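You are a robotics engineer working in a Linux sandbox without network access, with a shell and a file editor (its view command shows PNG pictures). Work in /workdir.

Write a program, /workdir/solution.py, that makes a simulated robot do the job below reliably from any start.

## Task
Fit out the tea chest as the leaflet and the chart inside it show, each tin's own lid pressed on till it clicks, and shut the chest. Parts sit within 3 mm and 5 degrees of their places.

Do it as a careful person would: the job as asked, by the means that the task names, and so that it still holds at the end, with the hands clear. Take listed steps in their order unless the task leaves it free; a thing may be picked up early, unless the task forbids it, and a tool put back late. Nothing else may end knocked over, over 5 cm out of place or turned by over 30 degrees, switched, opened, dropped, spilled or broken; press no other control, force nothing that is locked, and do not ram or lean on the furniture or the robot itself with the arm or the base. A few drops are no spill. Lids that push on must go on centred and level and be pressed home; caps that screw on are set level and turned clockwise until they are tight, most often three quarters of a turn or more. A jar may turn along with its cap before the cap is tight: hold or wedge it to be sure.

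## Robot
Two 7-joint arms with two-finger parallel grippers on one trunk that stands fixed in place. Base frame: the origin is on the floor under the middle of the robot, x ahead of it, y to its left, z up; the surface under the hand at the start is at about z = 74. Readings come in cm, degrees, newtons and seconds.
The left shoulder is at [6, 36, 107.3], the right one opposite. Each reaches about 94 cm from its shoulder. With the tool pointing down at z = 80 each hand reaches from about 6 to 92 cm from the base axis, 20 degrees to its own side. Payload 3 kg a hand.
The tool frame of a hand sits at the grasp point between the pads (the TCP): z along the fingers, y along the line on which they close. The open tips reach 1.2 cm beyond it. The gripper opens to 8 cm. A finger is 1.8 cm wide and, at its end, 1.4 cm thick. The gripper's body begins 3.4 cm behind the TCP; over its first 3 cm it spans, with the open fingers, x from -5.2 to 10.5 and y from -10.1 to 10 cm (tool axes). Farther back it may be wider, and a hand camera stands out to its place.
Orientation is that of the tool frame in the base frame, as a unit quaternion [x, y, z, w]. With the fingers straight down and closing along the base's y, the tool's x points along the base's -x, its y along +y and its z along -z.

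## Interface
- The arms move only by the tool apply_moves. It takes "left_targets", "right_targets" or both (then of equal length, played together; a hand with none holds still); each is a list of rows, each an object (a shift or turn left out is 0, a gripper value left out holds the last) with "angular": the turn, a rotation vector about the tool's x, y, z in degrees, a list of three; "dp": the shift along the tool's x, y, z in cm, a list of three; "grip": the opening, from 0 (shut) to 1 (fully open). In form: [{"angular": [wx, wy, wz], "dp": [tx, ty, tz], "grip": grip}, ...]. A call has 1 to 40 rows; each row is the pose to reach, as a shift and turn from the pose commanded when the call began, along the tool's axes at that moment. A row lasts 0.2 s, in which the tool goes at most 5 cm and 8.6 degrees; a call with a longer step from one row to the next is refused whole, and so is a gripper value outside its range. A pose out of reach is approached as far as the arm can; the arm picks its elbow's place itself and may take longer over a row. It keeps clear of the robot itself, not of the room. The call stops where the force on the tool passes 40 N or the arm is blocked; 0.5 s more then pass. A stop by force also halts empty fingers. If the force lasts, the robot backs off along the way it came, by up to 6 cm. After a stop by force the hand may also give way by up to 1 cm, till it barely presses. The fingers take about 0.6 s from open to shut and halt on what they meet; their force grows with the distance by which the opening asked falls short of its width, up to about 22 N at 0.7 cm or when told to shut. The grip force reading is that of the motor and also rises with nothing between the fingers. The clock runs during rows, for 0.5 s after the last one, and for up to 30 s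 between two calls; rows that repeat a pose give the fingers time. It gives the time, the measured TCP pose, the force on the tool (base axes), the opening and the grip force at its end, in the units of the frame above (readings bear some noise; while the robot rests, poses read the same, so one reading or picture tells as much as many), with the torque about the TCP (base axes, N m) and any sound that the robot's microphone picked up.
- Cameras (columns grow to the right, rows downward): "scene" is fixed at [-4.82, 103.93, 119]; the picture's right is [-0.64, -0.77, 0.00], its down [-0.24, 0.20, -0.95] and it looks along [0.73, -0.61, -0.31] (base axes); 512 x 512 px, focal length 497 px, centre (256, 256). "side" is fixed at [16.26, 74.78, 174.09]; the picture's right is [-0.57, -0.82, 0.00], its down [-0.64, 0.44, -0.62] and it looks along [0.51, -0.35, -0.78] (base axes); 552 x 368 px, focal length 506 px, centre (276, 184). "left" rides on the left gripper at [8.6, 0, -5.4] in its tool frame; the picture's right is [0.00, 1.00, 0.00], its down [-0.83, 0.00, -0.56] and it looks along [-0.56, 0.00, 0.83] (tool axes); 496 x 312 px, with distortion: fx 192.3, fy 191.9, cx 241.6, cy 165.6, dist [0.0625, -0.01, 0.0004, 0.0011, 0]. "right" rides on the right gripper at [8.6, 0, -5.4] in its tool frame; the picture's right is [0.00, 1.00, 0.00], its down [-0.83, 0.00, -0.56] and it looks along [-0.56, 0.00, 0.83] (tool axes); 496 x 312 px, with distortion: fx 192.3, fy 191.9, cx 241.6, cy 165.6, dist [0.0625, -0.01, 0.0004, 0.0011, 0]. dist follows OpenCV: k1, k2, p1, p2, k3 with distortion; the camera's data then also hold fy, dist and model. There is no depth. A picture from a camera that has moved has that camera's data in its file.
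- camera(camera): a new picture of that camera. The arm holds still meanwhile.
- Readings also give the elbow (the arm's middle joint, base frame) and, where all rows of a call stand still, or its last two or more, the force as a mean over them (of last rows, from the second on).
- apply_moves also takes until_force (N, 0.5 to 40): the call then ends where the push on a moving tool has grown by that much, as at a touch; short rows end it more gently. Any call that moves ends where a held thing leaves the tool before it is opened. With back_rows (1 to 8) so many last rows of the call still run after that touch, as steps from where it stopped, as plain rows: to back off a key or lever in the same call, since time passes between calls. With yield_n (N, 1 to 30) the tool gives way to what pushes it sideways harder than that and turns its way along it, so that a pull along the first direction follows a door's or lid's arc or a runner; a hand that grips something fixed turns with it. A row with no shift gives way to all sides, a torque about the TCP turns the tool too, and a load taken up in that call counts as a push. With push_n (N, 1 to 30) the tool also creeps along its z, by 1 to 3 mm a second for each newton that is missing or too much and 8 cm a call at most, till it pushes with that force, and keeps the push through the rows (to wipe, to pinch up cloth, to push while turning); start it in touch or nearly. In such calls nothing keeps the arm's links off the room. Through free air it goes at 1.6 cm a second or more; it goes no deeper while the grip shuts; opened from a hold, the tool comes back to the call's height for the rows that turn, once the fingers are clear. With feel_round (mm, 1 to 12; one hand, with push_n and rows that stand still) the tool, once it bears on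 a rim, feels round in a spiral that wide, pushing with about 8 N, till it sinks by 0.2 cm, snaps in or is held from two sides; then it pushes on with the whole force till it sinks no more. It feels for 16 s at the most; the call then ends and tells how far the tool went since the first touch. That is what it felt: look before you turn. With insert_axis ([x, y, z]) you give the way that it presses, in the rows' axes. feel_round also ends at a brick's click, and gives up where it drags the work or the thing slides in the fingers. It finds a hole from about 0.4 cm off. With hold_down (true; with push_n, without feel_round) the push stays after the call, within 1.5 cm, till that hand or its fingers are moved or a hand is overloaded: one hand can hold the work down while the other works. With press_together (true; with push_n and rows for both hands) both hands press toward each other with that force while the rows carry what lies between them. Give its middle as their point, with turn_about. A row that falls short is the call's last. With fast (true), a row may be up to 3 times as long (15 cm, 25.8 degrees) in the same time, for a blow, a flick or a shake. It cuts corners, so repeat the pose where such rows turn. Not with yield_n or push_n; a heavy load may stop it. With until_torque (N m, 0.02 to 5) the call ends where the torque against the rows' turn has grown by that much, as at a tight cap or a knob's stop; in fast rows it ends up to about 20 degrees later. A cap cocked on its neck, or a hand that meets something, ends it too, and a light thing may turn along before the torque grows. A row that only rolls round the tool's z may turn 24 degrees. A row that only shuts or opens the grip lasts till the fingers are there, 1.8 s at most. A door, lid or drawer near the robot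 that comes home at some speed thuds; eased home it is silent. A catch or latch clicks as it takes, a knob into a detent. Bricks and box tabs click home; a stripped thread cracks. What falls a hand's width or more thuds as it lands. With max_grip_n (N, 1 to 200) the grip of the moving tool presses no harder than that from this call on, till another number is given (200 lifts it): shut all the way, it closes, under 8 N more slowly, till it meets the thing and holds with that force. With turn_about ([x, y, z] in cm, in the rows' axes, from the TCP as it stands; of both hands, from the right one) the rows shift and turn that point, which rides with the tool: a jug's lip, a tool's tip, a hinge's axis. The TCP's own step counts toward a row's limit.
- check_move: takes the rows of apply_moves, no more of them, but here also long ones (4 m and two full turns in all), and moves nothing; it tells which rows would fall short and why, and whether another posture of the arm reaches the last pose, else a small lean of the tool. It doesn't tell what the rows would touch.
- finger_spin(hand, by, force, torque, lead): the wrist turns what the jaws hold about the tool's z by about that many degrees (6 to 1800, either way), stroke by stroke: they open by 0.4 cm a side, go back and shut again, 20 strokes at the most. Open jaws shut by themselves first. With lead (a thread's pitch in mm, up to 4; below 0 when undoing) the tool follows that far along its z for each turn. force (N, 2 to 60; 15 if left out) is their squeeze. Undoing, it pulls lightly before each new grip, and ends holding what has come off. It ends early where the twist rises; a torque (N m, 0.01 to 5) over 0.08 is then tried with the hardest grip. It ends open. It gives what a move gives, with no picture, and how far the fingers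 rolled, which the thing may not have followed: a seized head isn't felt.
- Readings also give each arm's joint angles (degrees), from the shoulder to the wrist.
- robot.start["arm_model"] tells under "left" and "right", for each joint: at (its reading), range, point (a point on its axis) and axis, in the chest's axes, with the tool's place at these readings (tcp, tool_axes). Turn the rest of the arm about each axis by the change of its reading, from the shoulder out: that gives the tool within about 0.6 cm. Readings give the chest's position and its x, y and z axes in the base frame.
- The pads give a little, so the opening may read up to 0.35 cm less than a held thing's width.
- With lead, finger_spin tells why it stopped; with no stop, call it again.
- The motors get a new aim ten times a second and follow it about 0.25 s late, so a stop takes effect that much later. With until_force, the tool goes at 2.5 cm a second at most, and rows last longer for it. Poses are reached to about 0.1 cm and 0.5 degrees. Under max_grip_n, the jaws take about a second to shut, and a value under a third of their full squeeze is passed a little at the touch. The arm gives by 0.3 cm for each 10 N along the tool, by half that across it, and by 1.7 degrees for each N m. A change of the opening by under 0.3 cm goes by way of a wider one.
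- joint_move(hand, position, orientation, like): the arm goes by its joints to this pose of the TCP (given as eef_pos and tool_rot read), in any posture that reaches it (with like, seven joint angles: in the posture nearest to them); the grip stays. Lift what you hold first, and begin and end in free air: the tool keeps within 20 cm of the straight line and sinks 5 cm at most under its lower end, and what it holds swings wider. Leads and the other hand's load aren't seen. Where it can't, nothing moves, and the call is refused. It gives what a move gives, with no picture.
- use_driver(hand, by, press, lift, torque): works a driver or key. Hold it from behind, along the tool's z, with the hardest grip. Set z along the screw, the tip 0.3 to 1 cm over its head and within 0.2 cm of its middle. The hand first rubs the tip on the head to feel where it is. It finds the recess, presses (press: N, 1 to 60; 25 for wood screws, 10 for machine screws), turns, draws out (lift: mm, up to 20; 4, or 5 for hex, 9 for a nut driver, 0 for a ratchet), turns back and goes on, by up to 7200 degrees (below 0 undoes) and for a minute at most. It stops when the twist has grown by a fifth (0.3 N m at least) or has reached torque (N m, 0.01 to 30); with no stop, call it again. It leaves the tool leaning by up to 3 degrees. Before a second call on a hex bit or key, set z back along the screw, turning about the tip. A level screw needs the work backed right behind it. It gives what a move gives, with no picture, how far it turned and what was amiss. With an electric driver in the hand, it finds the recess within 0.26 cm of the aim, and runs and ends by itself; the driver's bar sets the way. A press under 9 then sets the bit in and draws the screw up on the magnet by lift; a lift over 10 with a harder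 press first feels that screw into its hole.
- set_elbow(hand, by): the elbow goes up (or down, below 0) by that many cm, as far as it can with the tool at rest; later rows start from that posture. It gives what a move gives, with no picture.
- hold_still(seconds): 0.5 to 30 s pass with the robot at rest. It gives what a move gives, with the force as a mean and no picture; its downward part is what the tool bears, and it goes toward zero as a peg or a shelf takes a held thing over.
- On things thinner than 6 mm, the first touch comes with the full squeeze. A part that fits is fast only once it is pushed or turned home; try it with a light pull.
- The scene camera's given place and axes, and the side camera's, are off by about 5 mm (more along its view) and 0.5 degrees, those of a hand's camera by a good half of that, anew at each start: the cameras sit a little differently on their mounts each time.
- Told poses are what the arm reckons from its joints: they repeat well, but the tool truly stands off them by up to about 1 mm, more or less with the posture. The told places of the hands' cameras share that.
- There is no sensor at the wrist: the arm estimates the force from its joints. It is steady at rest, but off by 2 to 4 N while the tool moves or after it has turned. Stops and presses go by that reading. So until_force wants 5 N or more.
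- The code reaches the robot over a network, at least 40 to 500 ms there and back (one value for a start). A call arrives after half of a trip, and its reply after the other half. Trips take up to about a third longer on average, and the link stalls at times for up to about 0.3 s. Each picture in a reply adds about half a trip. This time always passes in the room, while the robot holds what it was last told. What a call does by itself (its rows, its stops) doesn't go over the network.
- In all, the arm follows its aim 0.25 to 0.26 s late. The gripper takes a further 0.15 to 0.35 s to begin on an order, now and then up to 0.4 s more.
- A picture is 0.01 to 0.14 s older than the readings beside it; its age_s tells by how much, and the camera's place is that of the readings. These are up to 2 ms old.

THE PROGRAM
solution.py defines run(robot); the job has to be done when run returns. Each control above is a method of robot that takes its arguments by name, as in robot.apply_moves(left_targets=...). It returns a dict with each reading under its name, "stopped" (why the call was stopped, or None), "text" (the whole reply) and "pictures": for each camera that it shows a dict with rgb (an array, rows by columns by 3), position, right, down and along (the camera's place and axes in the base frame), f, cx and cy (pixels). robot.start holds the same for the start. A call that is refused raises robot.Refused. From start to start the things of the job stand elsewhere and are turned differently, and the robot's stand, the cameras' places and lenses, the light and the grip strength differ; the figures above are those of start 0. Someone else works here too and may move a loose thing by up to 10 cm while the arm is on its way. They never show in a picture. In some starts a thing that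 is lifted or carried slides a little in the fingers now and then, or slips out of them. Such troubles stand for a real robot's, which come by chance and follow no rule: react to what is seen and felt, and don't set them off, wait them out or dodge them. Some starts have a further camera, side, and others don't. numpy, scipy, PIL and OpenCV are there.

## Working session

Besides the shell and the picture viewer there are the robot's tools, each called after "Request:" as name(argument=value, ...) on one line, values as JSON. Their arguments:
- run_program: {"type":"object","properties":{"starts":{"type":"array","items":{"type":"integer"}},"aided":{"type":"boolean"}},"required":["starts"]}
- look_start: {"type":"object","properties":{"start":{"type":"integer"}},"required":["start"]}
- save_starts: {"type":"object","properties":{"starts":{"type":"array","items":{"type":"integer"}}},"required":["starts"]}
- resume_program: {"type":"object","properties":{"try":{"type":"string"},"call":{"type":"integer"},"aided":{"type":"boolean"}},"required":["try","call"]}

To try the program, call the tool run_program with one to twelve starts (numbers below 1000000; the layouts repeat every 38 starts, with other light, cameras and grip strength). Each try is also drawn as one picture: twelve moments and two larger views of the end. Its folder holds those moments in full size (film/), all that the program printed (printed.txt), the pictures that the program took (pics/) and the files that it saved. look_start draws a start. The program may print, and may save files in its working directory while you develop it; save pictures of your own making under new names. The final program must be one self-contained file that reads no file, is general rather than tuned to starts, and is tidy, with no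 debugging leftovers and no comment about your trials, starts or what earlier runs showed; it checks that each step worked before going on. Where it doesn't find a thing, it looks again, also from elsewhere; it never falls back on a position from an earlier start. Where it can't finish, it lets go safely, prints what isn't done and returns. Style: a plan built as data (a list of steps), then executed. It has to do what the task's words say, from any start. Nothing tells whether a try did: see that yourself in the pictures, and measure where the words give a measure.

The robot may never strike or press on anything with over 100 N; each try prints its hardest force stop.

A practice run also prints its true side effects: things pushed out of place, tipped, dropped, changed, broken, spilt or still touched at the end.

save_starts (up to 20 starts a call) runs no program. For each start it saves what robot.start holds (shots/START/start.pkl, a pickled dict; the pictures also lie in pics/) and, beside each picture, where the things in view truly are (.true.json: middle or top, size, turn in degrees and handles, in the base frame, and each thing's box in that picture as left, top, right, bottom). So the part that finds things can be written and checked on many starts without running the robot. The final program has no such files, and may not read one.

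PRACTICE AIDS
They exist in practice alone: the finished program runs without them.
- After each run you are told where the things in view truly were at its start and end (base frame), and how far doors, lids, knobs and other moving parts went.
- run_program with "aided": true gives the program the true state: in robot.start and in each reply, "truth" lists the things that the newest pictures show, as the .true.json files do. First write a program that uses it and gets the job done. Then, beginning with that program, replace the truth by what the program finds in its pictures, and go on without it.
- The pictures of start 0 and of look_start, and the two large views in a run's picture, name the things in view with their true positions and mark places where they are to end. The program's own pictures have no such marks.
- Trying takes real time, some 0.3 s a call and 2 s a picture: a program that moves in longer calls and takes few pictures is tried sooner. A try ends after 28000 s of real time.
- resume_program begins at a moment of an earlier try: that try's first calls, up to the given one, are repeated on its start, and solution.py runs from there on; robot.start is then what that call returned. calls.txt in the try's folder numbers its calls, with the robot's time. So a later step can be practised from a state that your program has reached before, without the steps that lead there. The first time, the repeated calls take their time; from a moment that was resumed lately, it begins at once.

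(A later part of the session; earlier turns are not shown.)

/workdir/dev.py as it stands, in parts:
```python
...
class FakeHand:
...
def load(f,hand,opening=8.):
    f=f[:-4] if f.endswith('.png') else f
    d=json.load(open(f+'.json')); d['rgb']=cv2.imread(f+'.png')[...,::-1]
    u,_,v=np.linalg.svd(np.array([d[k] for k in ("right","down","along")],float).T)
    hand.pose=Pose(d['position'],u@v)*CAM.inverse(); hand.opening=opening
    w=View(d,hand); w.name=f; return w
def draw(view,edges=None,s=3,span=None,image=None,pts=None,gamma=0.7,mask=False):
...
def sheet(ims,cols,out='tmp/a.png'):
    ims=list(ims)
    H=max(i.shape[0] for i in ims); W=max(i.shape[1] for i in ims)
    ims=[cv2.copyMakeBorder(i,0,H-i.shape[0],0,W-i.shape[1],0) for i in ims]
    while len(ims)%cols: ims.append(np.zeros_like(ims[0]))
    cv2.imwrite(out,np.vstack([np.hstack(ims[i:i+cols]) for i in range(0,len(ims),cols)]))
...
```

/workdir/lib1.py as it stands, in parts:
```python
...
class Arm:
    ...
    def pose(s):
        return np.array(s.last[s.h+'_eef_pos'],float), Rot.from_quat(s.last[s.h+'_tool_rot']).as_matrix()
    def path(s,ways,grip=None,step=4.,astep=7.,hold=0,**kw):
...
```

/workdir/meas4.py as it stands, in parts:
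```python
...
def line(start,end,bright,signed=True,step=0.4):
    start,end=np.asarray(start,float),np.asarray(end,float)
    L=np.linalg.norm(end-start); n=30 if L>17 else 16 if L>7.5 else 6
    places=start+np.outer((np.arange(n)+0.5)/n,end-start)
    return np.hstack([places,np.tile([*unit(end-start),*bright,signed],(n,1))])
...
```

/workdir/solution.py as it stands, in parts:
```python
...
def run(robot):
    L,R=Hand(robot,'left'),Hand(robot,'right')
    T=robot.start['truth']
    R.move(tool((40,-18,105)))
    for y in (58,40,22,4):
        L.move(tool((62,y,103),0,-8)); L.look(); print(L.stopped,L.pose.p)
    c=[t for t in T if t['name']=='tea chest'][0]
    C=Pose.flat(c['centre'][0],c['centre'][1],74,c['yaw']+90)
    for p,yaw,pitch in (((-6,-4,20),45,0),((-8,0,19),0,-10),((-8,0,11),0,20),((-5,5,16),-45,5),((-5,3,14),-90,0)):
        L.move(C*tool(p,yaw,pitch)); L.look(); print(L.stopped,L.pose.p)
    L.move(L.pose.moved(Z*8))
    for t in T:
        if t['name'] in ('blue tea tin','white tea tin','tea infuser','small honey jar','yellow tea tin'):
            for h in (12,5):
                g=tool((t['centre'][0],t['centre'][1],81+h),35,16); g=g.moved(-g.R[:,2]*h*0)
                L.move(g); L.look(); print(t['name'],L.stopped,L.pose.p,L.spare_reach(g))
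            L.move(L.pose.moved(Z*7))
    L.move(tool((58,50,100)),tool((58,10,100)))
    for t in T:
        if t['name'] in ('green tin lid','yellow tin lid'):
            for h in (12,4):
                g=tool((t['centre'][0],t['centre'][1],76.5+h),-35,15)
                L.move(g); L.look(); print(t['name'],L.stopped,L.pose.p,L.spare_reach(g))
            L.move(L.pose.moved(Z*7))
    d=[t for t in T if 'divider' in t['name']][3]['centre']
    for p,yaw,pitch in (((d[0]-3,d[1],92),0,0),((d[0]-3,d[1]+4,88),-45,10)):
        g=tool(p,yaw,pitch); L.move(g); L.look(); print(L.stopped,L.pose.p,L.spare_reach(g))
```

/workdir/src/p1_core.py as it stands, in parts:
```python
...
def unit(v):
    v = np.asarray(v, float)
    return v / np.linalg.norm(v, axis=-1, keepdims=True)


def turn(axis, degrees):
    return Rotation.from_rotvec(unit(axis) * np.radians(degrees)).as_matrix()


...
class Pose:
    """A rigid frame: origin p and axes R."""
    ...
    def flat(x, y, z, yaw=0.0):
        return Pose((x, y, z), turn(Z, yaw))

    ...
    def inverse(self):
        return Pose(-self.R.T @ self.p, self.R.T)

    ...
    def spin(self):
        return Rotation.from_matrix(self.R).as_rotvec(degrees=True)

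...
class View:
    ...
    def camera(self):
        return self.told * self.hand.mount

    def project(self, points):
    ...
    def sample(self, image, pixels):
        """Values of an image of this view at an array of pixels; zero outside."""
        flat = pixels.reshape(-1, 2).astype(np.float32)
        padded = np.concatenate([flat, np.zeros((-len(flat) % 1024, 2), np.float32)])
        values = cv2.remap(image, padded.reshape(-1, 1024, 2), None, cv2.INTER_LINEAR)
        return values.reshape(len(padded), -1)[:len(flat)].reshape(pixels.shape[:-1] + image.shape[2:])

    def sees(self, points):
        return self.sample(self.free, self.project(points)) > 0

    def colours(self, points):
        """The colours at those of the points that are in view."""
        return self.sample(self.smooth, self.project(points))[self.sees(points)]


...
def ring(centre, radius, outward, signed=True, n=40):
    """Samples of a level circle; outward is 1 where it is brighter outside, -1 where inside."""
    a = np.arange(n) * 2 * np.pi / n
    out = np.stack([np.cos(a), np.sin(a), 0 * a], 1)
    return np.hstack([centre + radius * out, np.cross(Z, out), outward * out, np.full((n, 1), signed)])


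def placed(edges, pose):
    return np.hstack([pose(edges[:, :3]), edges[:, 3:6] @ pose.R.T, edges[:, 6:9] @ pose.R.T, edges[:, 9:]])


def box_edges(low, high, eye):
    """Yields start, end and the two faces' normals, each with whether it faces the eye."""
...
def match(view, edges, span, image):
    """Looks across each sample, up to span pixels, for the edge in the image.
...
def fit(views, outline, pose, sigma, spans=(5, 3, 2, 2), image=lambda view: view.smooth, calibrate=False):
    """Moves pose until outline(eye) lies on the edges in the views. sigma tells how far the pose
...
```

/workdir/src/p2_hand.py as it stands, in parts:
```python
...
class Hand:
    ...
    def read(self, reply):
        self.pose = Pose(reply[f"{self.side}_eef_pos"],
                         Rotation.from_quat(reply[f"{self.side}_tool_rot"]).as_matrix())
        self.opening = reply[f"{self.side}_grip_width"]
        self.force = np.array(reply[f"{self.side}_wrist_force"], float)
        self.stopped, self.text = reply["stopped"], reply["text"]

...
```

View /workdir/tmp/a.png

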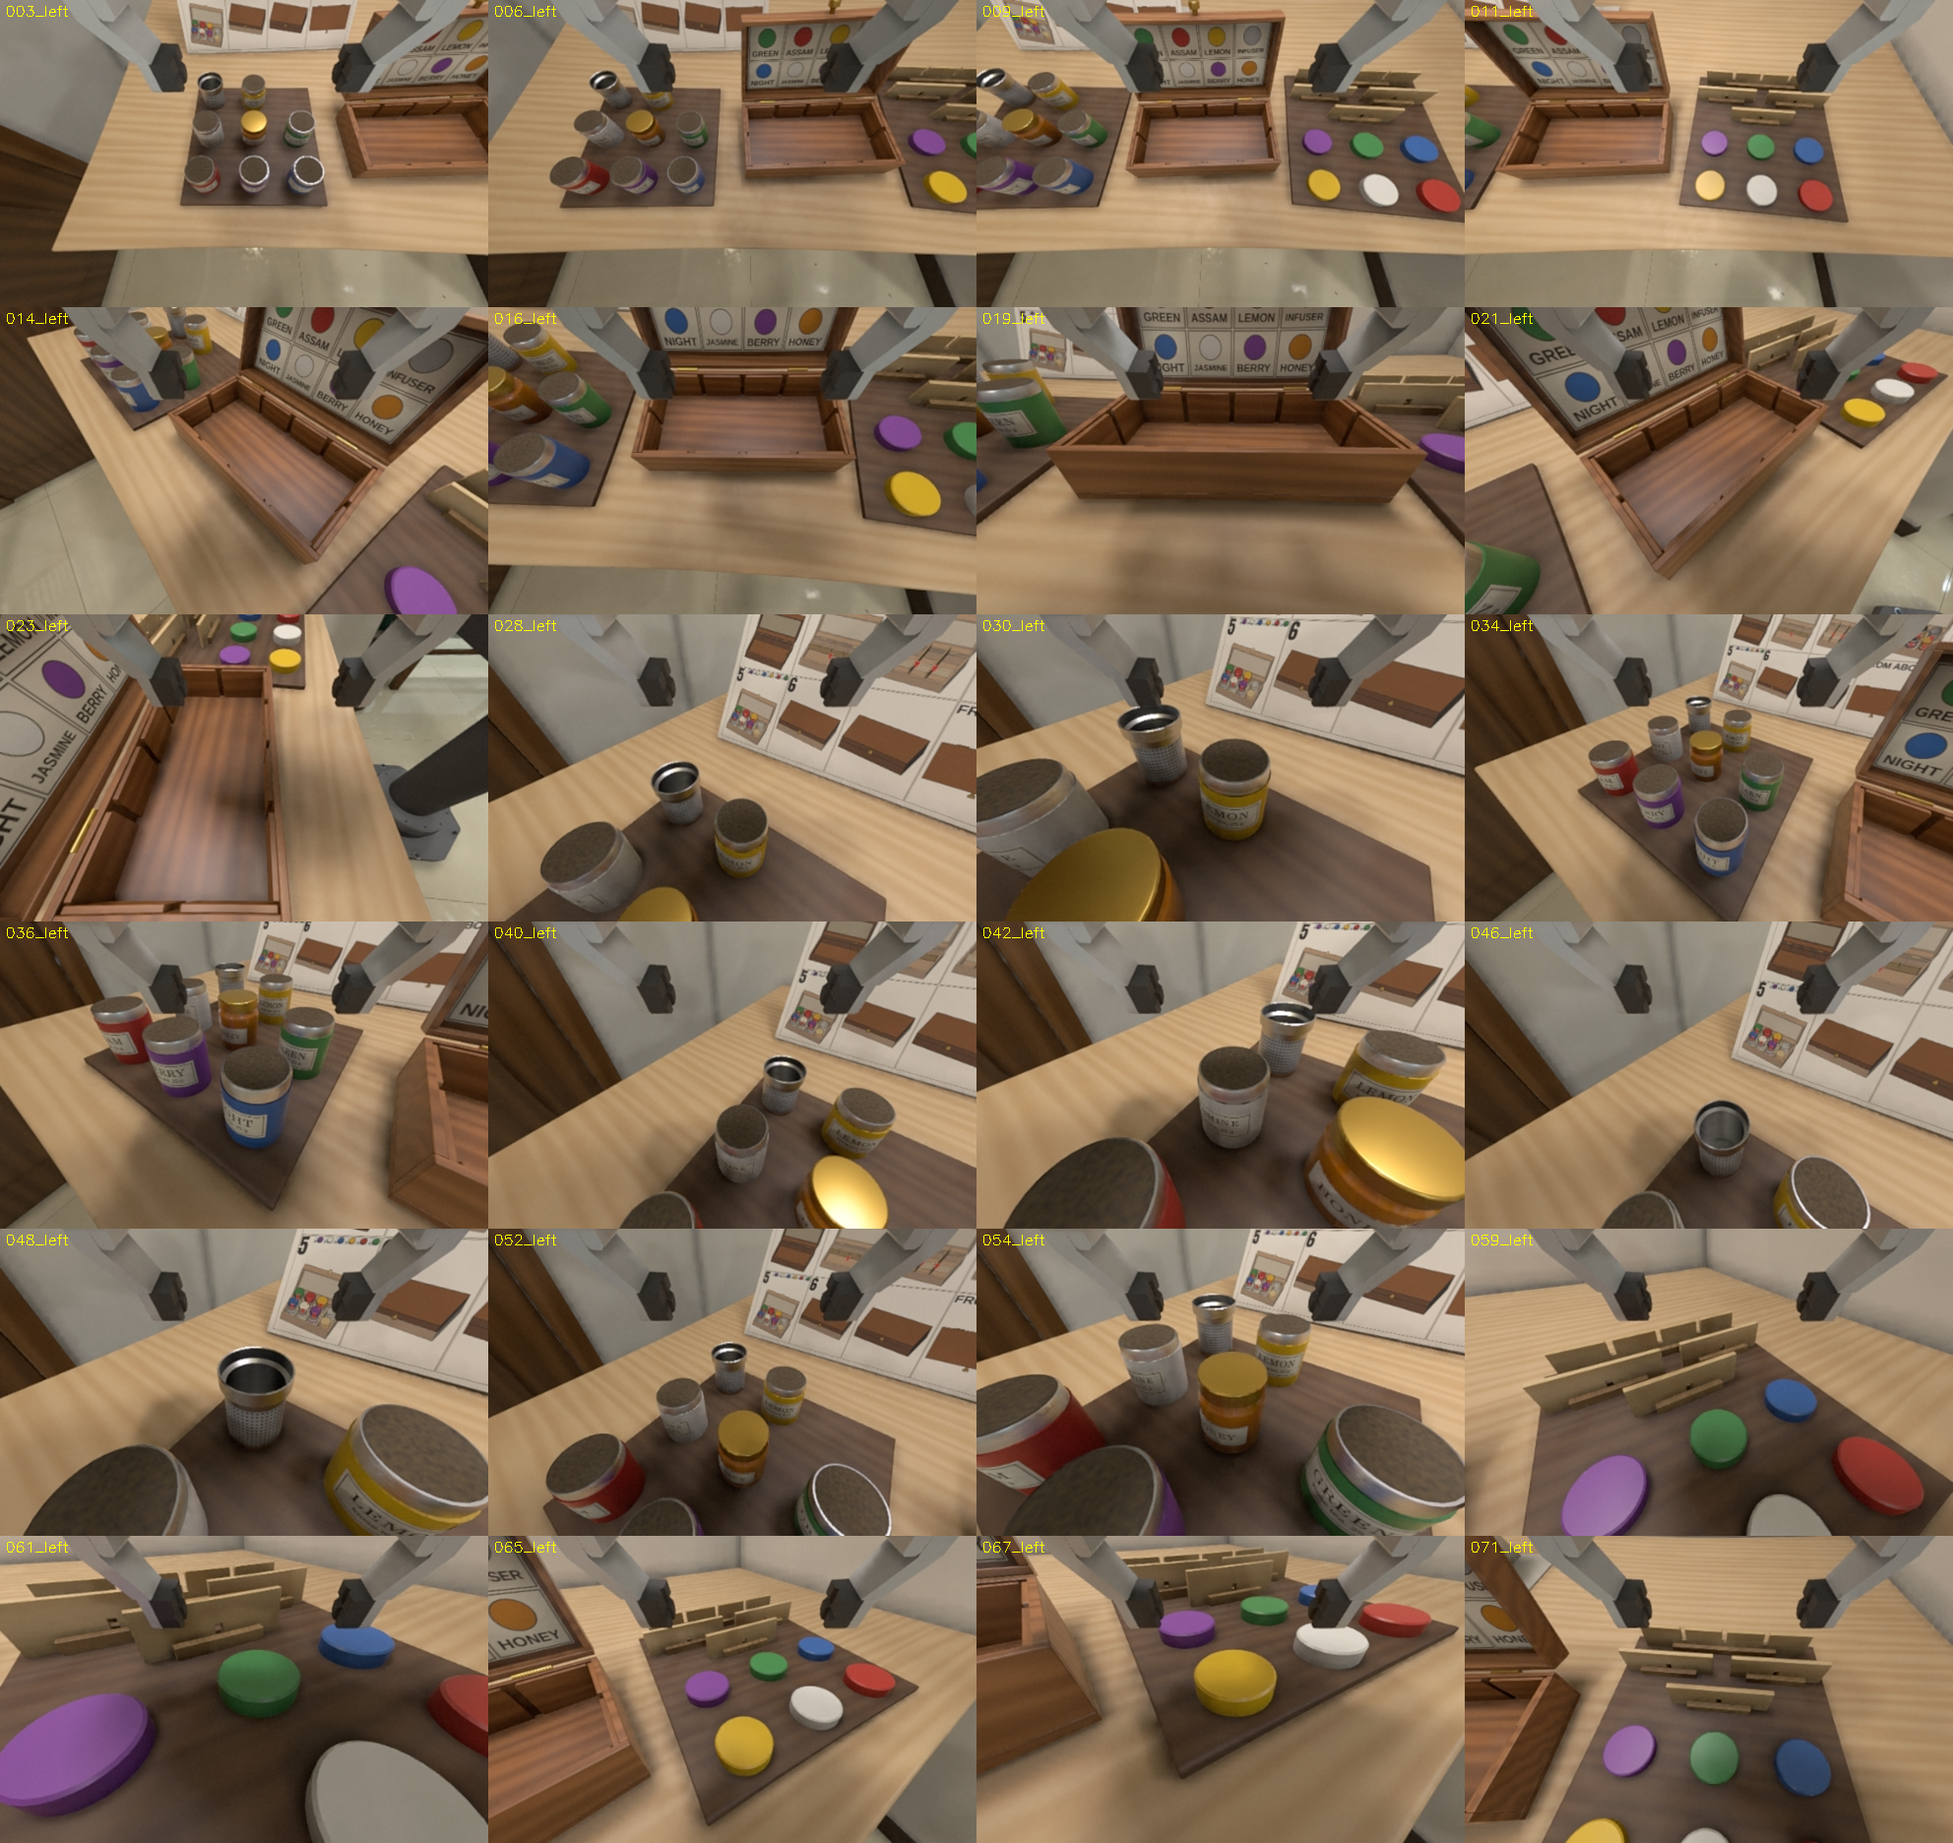

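```bash
cd /workdir; cat > src/p3_shapes.py <<'E'
# ------------------------------------------------------- searching the table

AREA = np.array([[40.0, -35.0], [100.0, 85.0]])
DENSITY = 3     # grid points per cm


def edge_field(views, z, low, high):
    """The edges of a level plane on a grid: strength and twice the direction as complex numbers."""
    xs, ys = (np.arange(a, b, 1 / DENSITY) for a, b in zip(low, high))
    grid = np.stack([*np.meshgrid(xs, ys, indexing="ij"), np.full((len(xs), len(ys)), z)], -1)
    total, weight = 0, 0.5
    for view in views:
        pixels = view.project(grid)
        plane = cv2.GaussianBlur(view.sample(view.smooth, pixels), (0, 0), 0.6)
        dx, dy = np.gradient(plane, axis=(0, 1))
        slope = dx + 1j * dy
        seen = cv2.erode(view.sample(view.free, pixels), np.ones((3, 3), np.uint8))
        near = seen * np.clip(unit(view.camera.p - grid)[..., 2], 0, 1) ** 2
        total = total + near * (slope ** 2).sum(2) / ((np.abs(slope) ** 2).sum(2) + 80)
        weight = weight + near
    return total / weight


def search(views, edges, z, yaws=(0,), area=AREA, count=4):
    """The likeliest upright poses at height z for a thing with these level edges."""
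    edges = edges[np.abs(edges[:, 5]) < 0.1]
    pad = int(np.linalg.norm(edges[:, :2], axis=1).max()) + 1
    fields = {h: edge_field(views, z + h, area[0] - pad, area[1] + pad) for h in set(edges[:, 2])}
    rows, columns = ((area[1] - area[0]) * DENSITY).astype(int)
    scores = np.zeros((len(yaws), rows, columns), np.float32)
    for score, yaw in zip(scores, yaws):
        for x, y, h, tx, ty, *_ in placed(edges, Pose.flat(0, 0, 0, yaw)):
            i, j = round((x + pad) * DENSITY), round((y + pad) * DENSITY)
            score -= (fields[h][i:i + rows, j:j + columns] * complex(tx, -ty) ** 2).real
    best = scores.max(0)
    peaks = np.argwhere(best == cv2.dilate(best, np.ones((3 * DENSITY, 3 * DENSITY), np.uint8)))
    peaks = sorted(peaks, key=lambda ij: -best[tuple(ij)])[:count]
    return [Pose.flat(*(area[0] + ij / DENSITY), z, yaws[scores[:, ij[0], ij[1]].argmax()]) for ij in peaks]


# ---------------------------------------------------- the things and their shapes

# The chest's frame lies on the table under its middle, with x towards the hinge.
CHEST_HALF = (6.92, 13.07)
RIM, LINER, FLOOR = 5.4, 5.19, 1.1
LINER_HALF = (5.83, 12.09)
CELL = 6.2
HINGE = (7.05, 0, 5.45)
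COVER_OPEN = 103.7
COVER_LOW, COVER_HIGH = (-13.85, -13.07, 0.05), (-0.16, 13.07, 3.22)
CHART_DEPTH = 2.75
CHART_DISCS = {(row, column): (-up, (1.5 - column) * 5.91, CHART_DEPTH)
               for row, up in enumerate((10.53, 4.92)) for column in range(4)}


def cover_frame(angle):
    return Pose(HINGE, turn(Y, angle))


def chest_outline(eye):
    (x, y), (inner_x, inner_y), edges = CHEST_HALF, LINER_HALF, []
    for start, end, ((n1, facing1), (n2, facing2)) in box_edges((-x, -y, 0.23), (x, y, RIM), eye):
        if min(start[0], end[0]) > 0 and start[1] != end[1]:
            continue
        if (facing1 > 0) != (facing2 > 0):
            edges.append(line(start, end, n1 + n2, step=0.7))
        elif facing1 > 0 and n2[2] > 0:
            edges.append(line(start, end, -n1, step=0.7))
    for k in range(4):
        low = (k - 2) * CELL + 0.7
        edges.append(line((inner_x, low, LINER), (inner_x, low + CELL - 1.4, LINER), X, step=0.7))
    for side in (-1, 1):
        if eye[1] * side < inner_y - 2:
            for low in (-5.2, 0.7):
                edges.append(line((low, side * inner_y, LINER), (low + 4.5, side * inner_y, LINER), side * Y, step=0.7))
    return np.vstack(edges)


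def cover_outline(eye):
    edges = []
    for start, end, ((n1, facing1), (n2, facing2)) in box_edges(COVER_LOW, COVER_HIGH, eye):
        if (facing1 > 0) != (facing2 > 0) and min(start[0], end[0]) < -1:
            edges.append(line(start, end, n1 + n2, step=0.7))
    if eye[2] < -4:
        edges += [ring(centre, 1.48, 1, n=16) for centre in CHART_DISCS.values()]
        edges.append(line((-1.28, -11, CHART_DEPTH), (-1.28, 11, CHART_DEPTH), -X, step=0.7))
    return np.vstack(edges)


def open_chest_outline(angle):
    cover = cover_frame(angle)
    return lambda eye: np.vstack([chest_outline(eye), placed(cover_outline(cover.inverse()(eye)), cover)])


def rectangle(x, y, z):
    points = np.array([(-x, -y, z), (x, -y, z), (x, y, z), (-x, y, z)])
    return np.vstack([line(a, b, unit(a + b - 2 * z * Z), step=0.8) for a, b in zip(points, np.roll(points, 1, 0))])
E
cat > t1.py <<'E'
from dev import *
import time
def truth(f): return json.load(open(f[:-4]+'.true.json'))['things'] if os.path.exists(f[:-4]+'.true.json') else None
M={}
for s in (0,3,15,30,35):
    h=FakeHand(); fs=sorted(glob.glob(f'runs/007_start{s}/pics/*_left.png'))[1:]
    V=[load(f,h) for f in fs[:9]]
    t=time.time()
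    c=search(V[:4],np.vstack([rectangle(*CHEST_HALF,RIM),rectangle(*LINER_HALF,LINER)]),74.,np.arange(-90,90,3),count=3)
    t1=time.time()-t
    out=open_chest_outline(COVER_OPEN)
    F=[fit(V[:4],out,p,(1,1,.5,0,0,3),spans=(7,5,3,2)) for p in c]
    print(s,round(t1,1),[(p.p.round(1),round(p.yaw),round(f.support,2)) for p,f in zip(c,F)])
    f=max(F,key=lambda f:f.support)
    f=fit(V[:4],out,f.pose,(1,1,.3,0,0,3),spans=(4,3),calibrate=True)
    f=fit(V,out,f.pose,(1,1,1,0,0,3),spans=(8,6,4,3,2,1.5),calibrate=True)
    T=[t for t in json.load(open(f'shots/{s}/pics/000_scene.true.json'))['things'] if t['name']=='tea chest'][0]
    g=fit(V,cover_outline,f.pose*cover_frame(COVER_OPEN),(0,0,0,0,3,0))
    print('  ',f.pose.p.round(2),round(f.pose.yaw,2),round(f.support,2),T['centre'],T['yaw']+90,h.mount.p.round(2),h.mount.spin().round(2),'angle',(f.pose.inverse()*g.pose).spin().round(2),round(time.time()-t,1))
    print('  ',[(f.pose.inverse()*fit([v],out,f.pose,(1,1,0,0,0,3),spans=(3,2,1.5)).pose).p[:2].round(2).tolist() for v in V])
    M[s]=[*h.mount.p,*h.mount.spin()]
json.dump(M,open('tmp/mounts.json','w'))
E
python t1.py
```

```text
Traceback (most recent call last):
  File "/workdir/t1.py", line 9, in <module>
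    c=search(V[:4],np.vstack([rectangle(*CHEST_HALF,RIM),rectangle(*LINER_HALF,LINER)]),74.,np.arange(-90,90,3),count=3)
  File "<string>", line 329, in search
KeyError: np.float64(5.3999999999999995)
```

```bash
cd /workdir; python - <<'E'
s=open('src/p3_shapes.py').read()
s=s.replace("""    fields = {h: edge_field(views, z + h, area[0] - pad, area[1] + pad) for h in set(edges[:, 2])}
""","""    heights = edges[:, 2].round(2)
    fields = {h: edge_field(views, z + h, area[0] - pad, area[1] + pad) for h in set(heights)}
""").replace("for x, y, h, tx, ty, *_ in placed(edges, Pose.flat(0, 0, 0, yaw)):","for h, (x, y, _, tx, ty, *_) in zip(heights, placed(edges, Pose.flat(0, 0, 0, yaw))):")
open('src/p3_shapes.py','w').write(s)
E
python t1.py
```

```text
0 1.3 [(array([73.7, 28. , 74. ]), 12, np.float64(0.86)), (array([70.7, 27.7, 74. ]), 9, np.float64(0.21)), (array([64.7, 56.7, 74. ]), 3, np.float64(0.15))]
   [73.95 27.44 73.92] 13.04 0.82 [74.0, 27.5, 76.7] 13.0 [-0.19  0.26 -0.73] [0.36 0.06 0.09] angle [ -0.   103.56  -0.  ] 2.0
   [[0.01, -0.0], [0.02, -0.02], [-0.02, -0.01], [0.01, -0.01], [0.0, 0.02], [-0.02, -0.01], [0.0, 0.01], [-0.0, 0.01], [-0.0, 0.06]]
3 1.4 [(array([69.3, 28.7, 74. ]), 0, np.float64(0.85)), (array([81.3, 28.3, 74. ]), 0, np.float64(0.27)), (array([73. , 28.7, 74. ]), 0, np.float64(0.27))]
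   [69.15 28.45 73.79] -0.43 0.82 [69.2, 28.5, 76.7] 0.0 [-0.25 -0.13  0.06] [-0.16  0.08 -0.1 ] angle [ -0.   103.45  -0.  ] 2.0
   [[-0.03, 0.01], [0.02, -0.03], [0.0, -0.01], [-0.02, 0.01], [0.01, -0.02], [0.01, -0.02], [-0.01, -0.0], [0.01, 0.0], [-0.0, -0.05]]
15 1.3 [(array([69.3, 29.3, 74. ]), 3, np.float64(0.85)), (array([66.3, 29.3, 74. ]), 3, np.float64(0.17)), (array([65. , 57.3, 74. ]), 0, np.float64(0.13))]
   [69.1  29.09 73.97] 3.74 0.82 [69.0, 29.1, 76.7] 4.0 [-0.14 -0.29  0.49] [ 0.2  -0.08  0.1 ] angle [  0.   103.57   0.  ] 1.9
   [[0.01, -0.01], [-0.01, -0.01], [-0.01, -0.03], [0.0, 0.01], [0.0, -0.02], [0.0, 0.02], [-0.01, 0.02], [0.01, 0.0], [-0.01, -0.04]]
30 1.2 [(array([70.7, 29.7, 74. ]), -6, np.float64(0.85)), (array([68. , 29.7, 74. ]), -3, np.float64(0.25)), (array([74.3, 29.3, 74. ]), -3, np.float64(0.26))]
   [70.41 29.12 74.03] -5.07 0.81 [70.3, 29.1, 76.7] -5.0 [-0.42 -0.05 -0.04] [0.17 0.   0.14] angle [  0.   103.54  -0.  ] 1.8
   [[-0.01, 0.01], [0.02, 0.01], [0.02, -0.06], [-0.01, -0.02], [-0.03, -0.05], [0.0, 0.01], [0.01, 0.0], [-0.02, 0.03], [-0.0, -0.01]]
35 1.1 [(array([72., 26., 74.]), 3, np.float64(0.78)), (array([69., 26., 74.]), 3, np.float64(0.29)), (array([75.7, 26.3, 74. ]), 3, np.float64(0.28))]
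   [72.19 26.76 73.99] 2.59 0.82 [72.1, 26.6, 76.7] 3.0 [ 0.48  0.2  -0.09] [-0.03  0.25 -0.27] angle [ -0.   103.51  -0.  ] 1.7
   [[0.01, -0.01], [0.0, 0.0], [0.0, 0.02], [0.02, 0.01], [-0.01, -0.05], [0.0, 0.0], [0.01, 0.0], [0.0, 0.01], [-0.02, 0.04]]
```

```bash
cd /workdir; python - <<'E'
from dev import *
M=json.load(open('tmp/mounts.json'))
s=35; h=FakeHand(M[str(s)]); ims=[]
for n,box in ((36,(200,60,290,200)),(30,(190,60,290,200)),(48,(190,60,290,200)),(54,(190,60,290,200)),(67,(180,90,290,200)),(42,(190,60,290,200))):
    v=load(f'runs/007_start{s}/pics/%03d_left'%n,h); im=draw(v,s=5); x0,y0,x1,y1=box
    ims.append(im[(312-y1)*5:(312-y0)*5,(496-x1)*5:(496-x0)*5])
sheet(ims,3)
E
```

```text
(no output)
```

View /workdir/tmp/a.png

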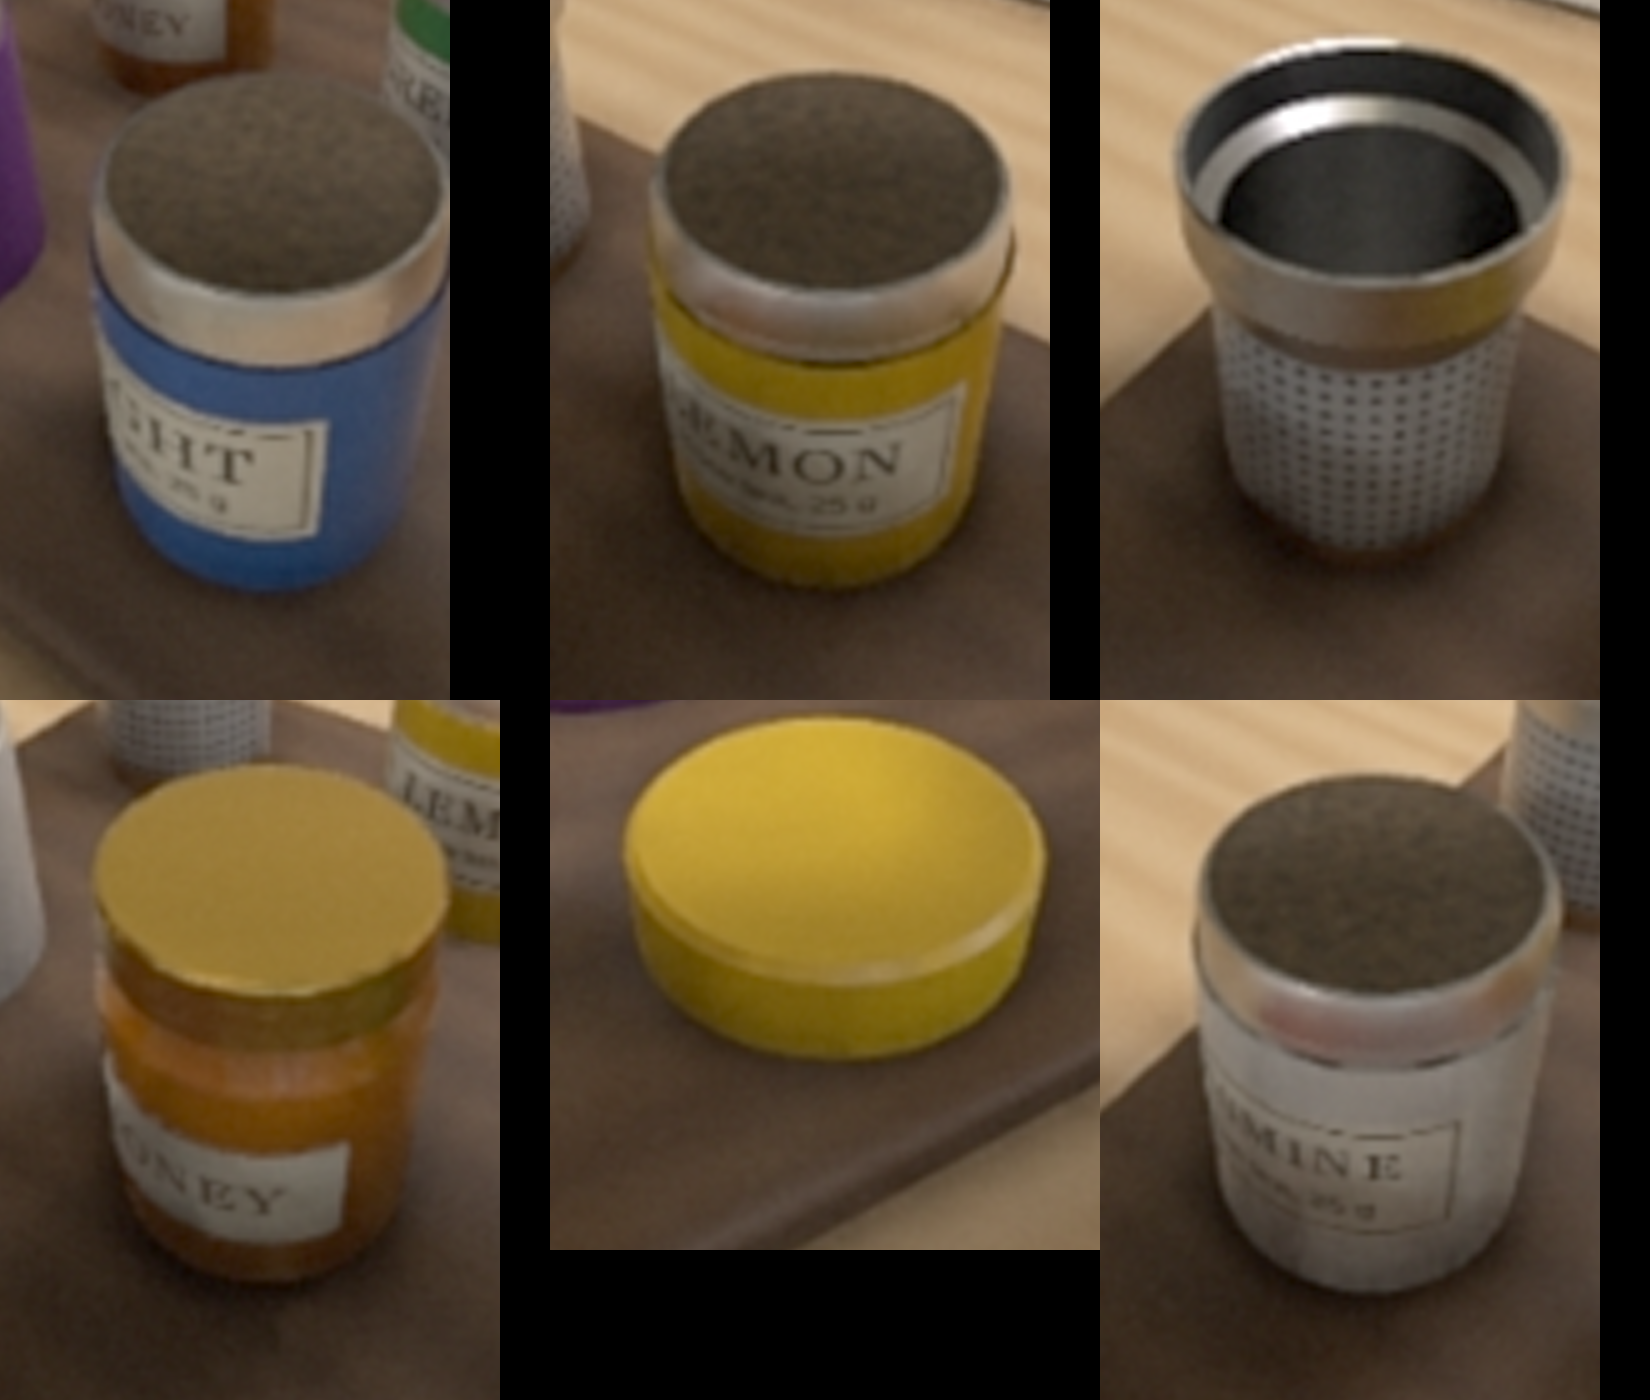

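```bash
cd /workdir; cat >> src/p3_shapes.py <<'E'


@dataclass(frozen=True)
class Round:
    """A turned thing; its frame lies in the middle of its foot."""
    height: float
    radius: float
    top: tuple          # radius and height of the top's edge
    rings: tuple        # the same for the edges that show on the near side
    walls: tuple        # radius, lower and upper end of its straight parts

    def template(self):
        return np.vstack([ring(Z * z, r, 1, n=24) for r, z in (self.top, *self.rings)])

    def outline(self, eye):
        edges, reach = [ring(Z * self.top[1], self.top[0], 1, False)], np.hypot(*eye[:2])
        for r, z in self.rings:
            samples = ring(Z * z, r, 1, False)
            edges.append(samples[samples[:, 6:8] @ eye[:2] > r + 0.15 * reach])
        for r, low, high in self.walls:
            if reach > 1.5 * r:
                for side in (-1, 1):
                    out = turn(Z, side * np.degrees(np.arccos(r / reach))) @ unit(eye * (1, 1, 0))
                    edges.append(line(r * out + Z * low, r * out + Z * high, out, False, step=0.3))
        return np.vstack(edges)


TIN = Round(6.2, 2.5, (2.25, 6.2), ((2.45, 5.1), (2.5, 0.1)), ((2.5, 0.4, 4.9),))
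JAR = Round(6.4, 2.4, (2.3, 6.4), ((2.3, 5.4), (2.3, 0.2)), ((2.4, 0.6, 4.2),))
INFUSER = Round(6.6, 2.5, (2.45, 6.6), ((2.5, 5.4),), ((2.5, 5.5, 6.4), (2.1, 0.8, 4.0)))
LID = Round(1.4, 2.65, (2.58, 1.35), ((2.65, 0.0),), ((2.65, 0.2, 1.2),))
E
cat > meas5.py <<'E'
from dev import *
M=json.load(open('tmp/mounts.json')); DZ={0:-.08,3:-.21,15:-.03,30:.03,35:-.01}
G={'yellow tea tin':(28,30),'blue tea tin':(34,36),'white tea tin':(40,42),'tea infuser':(46,48),'small honey jar':(52,54),'green tin lid':(59,61),'yellow tin lid':(65,67)}
def flat(S): return np.array([*S.top,*np.ravel(S.rings),*[w[0] for w in S.walls]])
def unflat(S,x):
    n=len(S.rings); return Round(S.height,S.radius,tuple(x[:2]),tuple(map(tuple,x[2:2+2*n].reshape(-1,2))),tuple((r,*w[1:]) for r,w in zip(x[2+2*n:],S.walls)))
def edges(S,S0,eye):
    E=[ring(Z*S.top[1],S.top[0],1,False)]; reach=np.hypot(*eye[:2])
    for (r,z),(r0,_) in zip(S.rings,S0.rings):
        a=ring(Z*z,r,1,False); E.append(a[a[:,6:8]@eye[:2]>r0+.15*reach])
    for r,lo,hi in S.walls:
        for side in (-1,1):
            out=turn(Z,side*np.degrees(np.arccos(r/reach)))@unit(eye*(1,1,0)); E.append(line(r*out+Z*lo,r*out+Z*hi,out,False,step=.31))
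    return np.vstack(E)
ims=[]
for S0,key in ((TIN,'tea tin'),(JAR,'jar'),(INFUSER,'infuser'),(LID,'lid')):
    items=[]
    for s in DZ:
        h=FakeHand(M[str(s)]); fs=sorted(glob.glob(f'runs/007_start{s}/pics/*_left.png'))[1:]
        T={t['name']:t for t in json.load(open(f'shots/{s}/pics/000_scene.true.json'))['things']}
        for k,(name,_) in enumerate(G.items()):
            if key in name:
                V=[load(f,h) for f in fs[9+2*k:11+2*k]]+[load(fs[3 if key=='lid' else 0],h)]
                items.append([V,np.array([*T[name]['centre'][:2],74.9+DZ[s]]),np.array(T[name]['centre'][:2])])
    S=S0
    for span in (3,2,1.5,1.5):
        pr=[]
        for i,(V,p,_) in enumerate(items):
            for v in V:
                eye=v.camera.p-p; E=placed(edges(S,S0,eye),Pose(p)); sel=np.flatnonzero(v.sees(E[:,:3])); e,f,a,ok=match(v,E,span,v.smooth); pr.append((i,v,eye,sel[ok],f[ok],a[ok]))
        n=len(flat(S0))
        def res(x):
            Sx=unflat(S0,x[:n]); P=x[n:].reshape(-1,2)
            return np.concatenate([np.sum((v.project(edges(Sx,S0,eye)[s,:3]+[*P[i],items[i][1][2]])-f)*a,1) for i,v,eye,s,f,a in pr]+[(x[:n]-flat(S0))*2])
        r=least_squares(res,np.r_[flat(S),np.ravel([it[1][:2] for it in items])],loss='cauchy',f_scale=.4,max_nfev=5); S=unflat(S0,r.x[:n])
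        for it,p in zip(items,r.x[n:].reshape(-1,2)): it[1][:2]=p
    print(key,flat(S).round(2),np.median(abs(r.fun)).round(2),'dpos',np.mean([it[1][:2]-it[2] for it in items],0).round(2),np.std([it[1][:2]-it[2] for it in items],0).round(2))
    for it in (items[0],items[-1]):
        v=it[0][1]; im=draw(v,placed(S.outline(v.camera.p-it[1]),Pose(it[1])),4,1.5); ims.append(im[(312-210)*4:(312-60)*4,(496-295)*4:(496-185)*4])
    print('  single',np.array([[(fit([v],S.outline,Pose(it[1]),(.5,.5,0,0,0,0),spans=(3,2,1.5)).pose.p-it[1])[:2] for v in it[0]] for it in items]).std(0).round(3).tolist(),
      'zfree',np.array([fit([it[0][1]],S.outline,Pose(it[1]),(.5,.5,.5,0,0,0),spans=(3,2,1.5)).pose.p[2]-it[1][2] for it in items]).round(2))
sheet(ims,4)
E
python meas5.py
```

```text
tea tin [2.19 6.25 2.27 4.94 2.5  0.11 2.54] 0.34 dpos [0.04 0.01] [0.08 0.08]
  single [[0.011, 0.02], [0.009, 0.018], [0.095, 0.103]] zfree [ 0.03  0.01  0.01 -0.   -0.09  0.    0.04 -0.06  0.01  0.   -0.07 -0.04
  0.01 -0.09 -0.02]
jar [2.27 6.4  2.27 5.32 2.35 0.22 2.37] 0.25 dpos [ 0.   -0.01] [0.09 0.07]
  single [[0.01, 0.004], [0.013, 0.004], [0.045, 0.029]] zfree [ 0.02  0.02 -0.   -0.    0.02]
infuser [2.37 6.61 2.28 4.88 2.49 2.25] 0.25 dpos [0.08 0.01] [0.1  0.08]
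  single [[0.023, 0.014], [0.015, 0.009], [0.044, 0.042]] zfree [-0.01 -0.02  0.08  0.02  0.03]
lid [2.62 1.35 2.59 0.05 2.6 ] 0.25 dpos [-0.03 -0.  ] [0.1  0.09]
  single [[0.012, 0.012], [0.012, 0.01], [0.046, 0.028]] zfree [ 0.04  0.06  0.05  0.01  0.    0.02 -0.01  0.01  0.02  0.01]
```

View /workdir/tmp/a.png

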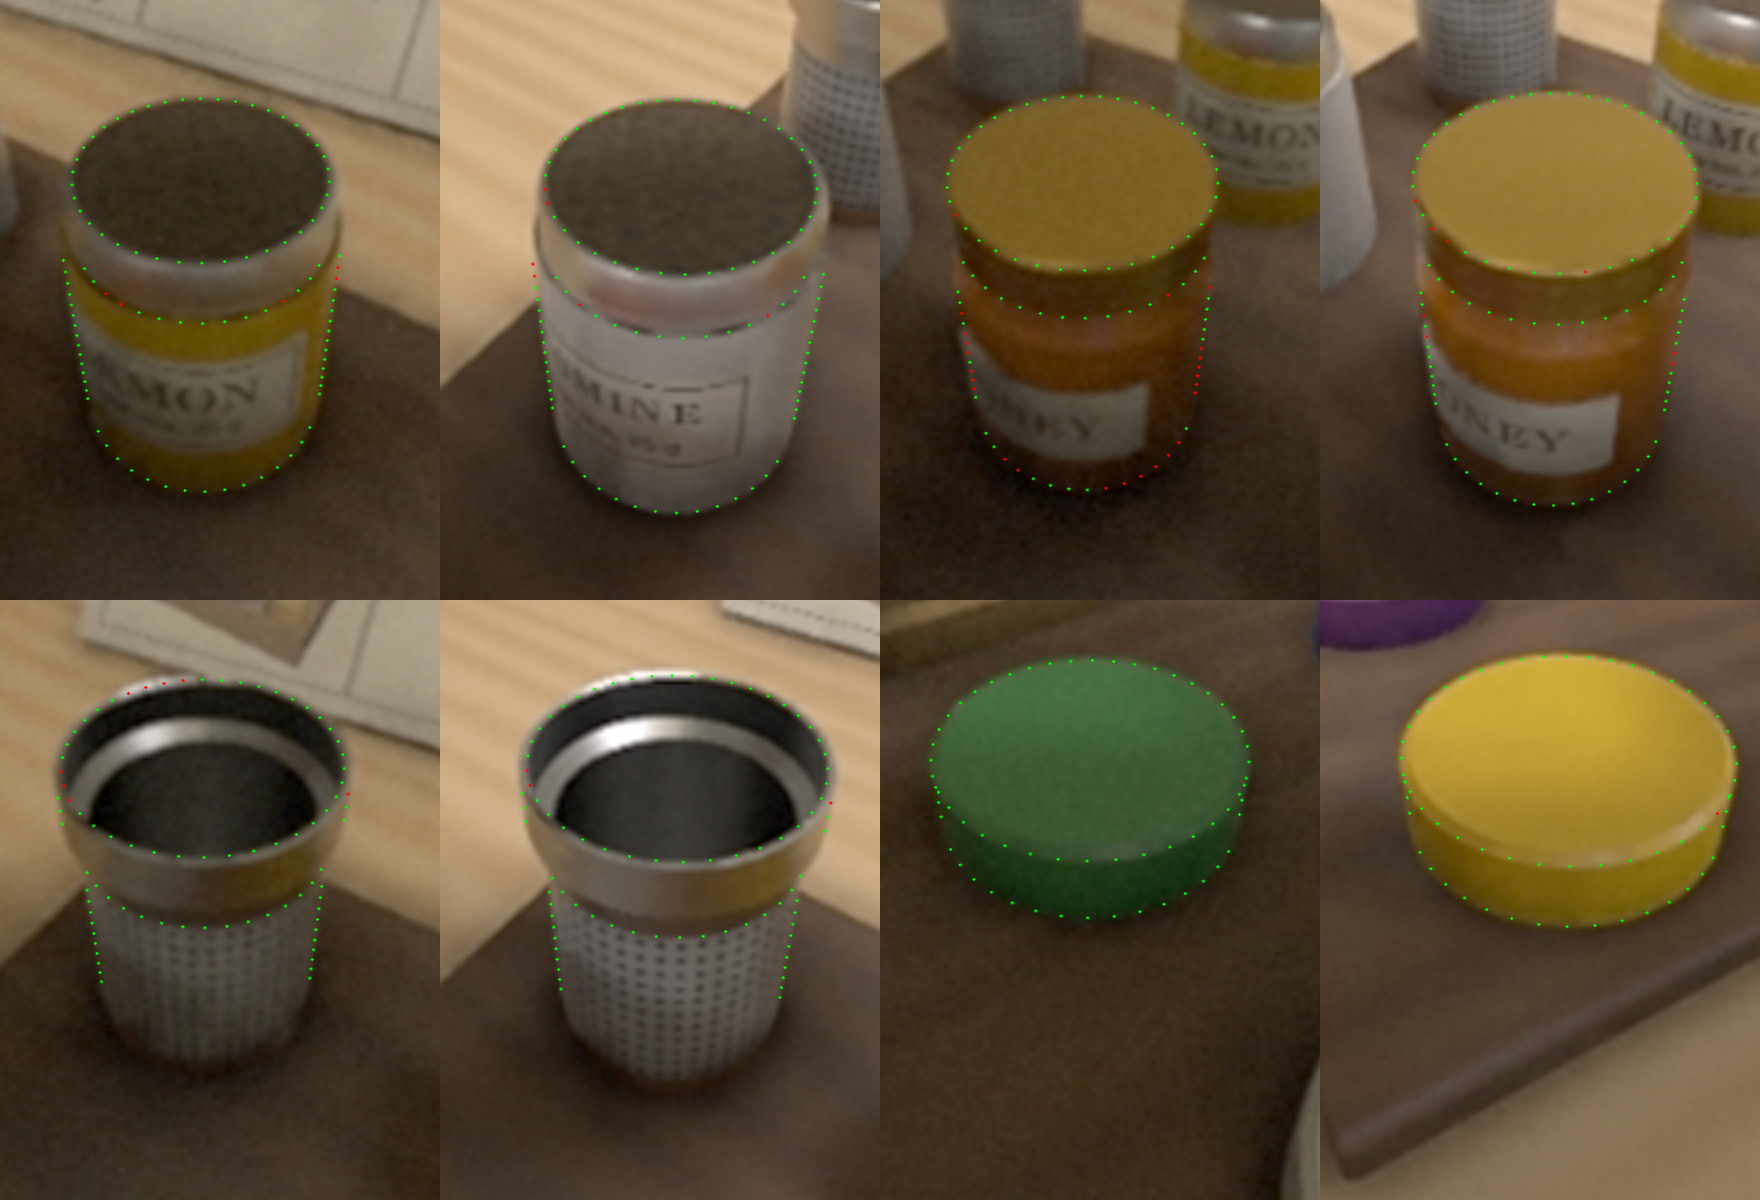

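```bash
cd /workdir; python - <<'E'
s=open('src/p3_shapes.py').read()
i=s.index('TIN = Round')
s=s[:i]+'''TIN = Round(6.2, 2.5, (2.19, 6.25), ((2.27, 4.94), (2.5, 0.11)), ((2.52, 0.4, 4.8),))
JAR = Round(6.4, 2.4, (2.27, 6.4), ((2.27, 5.32), (2.35, 0.22)), ((2.37, 0.6, 4.2),))
INFUSER = Round(6.6, 2.5, (2.37, 6.61), ((2.28, 4.88),), ((2.49, 5.5, 6.4), (2.25, 0.8, 4.0)))
LID = Round(1.4, 2.65, (2.62, 1.35), ((2.59, 0.05),), ((2.6, 0.2, 1.2),))
'''
open('src/p3_shapes.py','w').write(s)
E
cat > t2.py <<'E'
from dev import *
import colorsys
M=json.load(open('tmp/mounts.json')); DZ={0:-.08,3:-.21,15:-.03,30:.03,35:-.01}
def hs(c):
    h,s,v=colorsys.rgb_to_hsv(*np.median(c,0)); return '%3d %.2f %3d'%(h*360,s,v)
rows={}
for s in DZ:
    h=FakeHand(M[str(s)]); fs=sorted(glob.glob(f'runs/007_start{s}/pics/*_left.png'))[1:]
    T={t['name']:t for t in json.load(open(f'shots/{s}/pics/000_scene.true.json'))['things']}
    V=[load(f,h) for f in fs[:4]]
    c=search(V,TIN.template(),74.9,count=12); F=[fit(V[:2],TIN.outline,p,(.5,.5,0,0,0,0),spans=(3,2)) for p in c]
    out=[]
    for p,f in zip(c,F):
        n=min(T,key=lambda n:np.linalg.norm(T[n]['centre'][:2]-p.p[:2])); d=np.linalg.norm(T[n]['centre'][:2]-f.pose.p[:2])
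        out.append('%s %.1f %.2f'%(n[:5] if d<2 else '?',d,f.support))
        if d<1:
            side=[];top=[]
            for v in V[:2]:
                e=v.camera.p-f.pose.p; P=np.vstack([ring(Z*z,2.45,1)[:,:3] for z in (0.5,.8,4.2,4.5)]); P=P[unit(P[:,:2])@unit(e[:2])>.5]
                side.append(v.colours(f.pose(P))); top.append(v.colours(f.pose(np.vstack([ring(Z*6.3,r,1,n=12)[:,:3] for r in (.6,1.4)]))))
            rows.setdefault(n,[]).append(hs(np.vstack(side))+' / '+hs(np.vstack(top)))
    print(s,out)
    c=search(V,LID.template(),74.9,count=10); F=[fit(V[2:],LID.outline,p,(.5,.5,0,0,0,0),spans=(3,2)) for p in c]
    print('  ',[(f.pose.p[:2].round().tolist(),round(float(f.support),2)) for f in F])
    for k,f in enumerate(sorted([f for f in F if f.support>.7 and f.pose.p[1]<12],key=lambda f:(f.pose.p[0]>67.5,f.pose.p[1]))):
        rows.setdefault('lid%d'%k,[]).append(hs(np.vstack([v.colours(f.pose(np.vstack([ring(Z*1.4,r,1,n=12)[:,:3] for r in (.8,1.8)]))) for v in V[2:]])))
    t=T['tea chest']; C=fit(V,open_chest_outline(COVER_OPEN),Pose.flat(*t['centre'][:2],74,t['yaw']+90),(1,1,.3,0,0,2)).pose*cover_frame(COVER_OPEN)
    for k,c in CHART_DISCS.items():
        rows.setdefault(k,[]).append(hs(np.vstack([v.colours(C(ring(c,.7,1,n=12)[:,:3])) for v in V[1:3]])))
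    rows.setdefault('paper',[]).append(hs(np.vstack([v.colours(C(ring(c,2.1,1,n=12)[:,:3])) for v in V[1:3] for c in CHART_DISCS.values()])))
for k,v in rows.items(): print(str(k)[:10].ljust(10),' | '.join(v))
E
python t2.py
```

```text
0 ['small 0.1 0.67', 'blue  0.2 0.66', 'purpl 0.1 0.73', '? 8.7 0.08', 'red t 0.2 0.81', 'yello 1.0 0.20', 'tea i 0.3 0.49', 'white 0.1 0.84', 'green 0.3 0.56', 'yello 0.1 0.84', '? 2.2 0.00', '? 2.3 0.17']
   [([62.0, 6.0], 0.79), ([62.0, -3.0], 0.84), ([71.0, 6.0], 0.9), ([62.0, -12.0], 0.91), ([71.0, -3.0], 0.95), ([70.0, -13.0], 0.95), ([64.0, 58.0], 0.46), ([64.0, 49.0], 0.75), ([65.0, 48.0], 0.22), ([87.0, 58.0], 0.31)]
numpy/_core/fromnumeric.py:3860: RuntimeWarning: Mean of empty slice.
  return _methods._mean(a, axis=axis, dtype=dtype,
numpy/_core/_methods.py:136: RuntimeWarning: invalid value encountered in divide
  ret = um.true_divide(
Traceback (most recent call last):
  File "/workdir/t2.py", line 21, in <module>
    rows.setdefault(n,[]).append(hs(np.vstack(side))+' / '+hs(np.vstack(top)))
                                                           ~~^^^^^^^^^^^^^^^^
  File "/workdir/t2.py", line 5, in hs
    h,s,v=colorsys.rgb_to_hsv(*np.median(c,0)); return '%3d %.2f %3d'%(h*360,s,v)
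                                                       ~~~~~~~~~~~~~~^~~~~~~~~~~~
ValueError: cannot convert float NaN to integer
```

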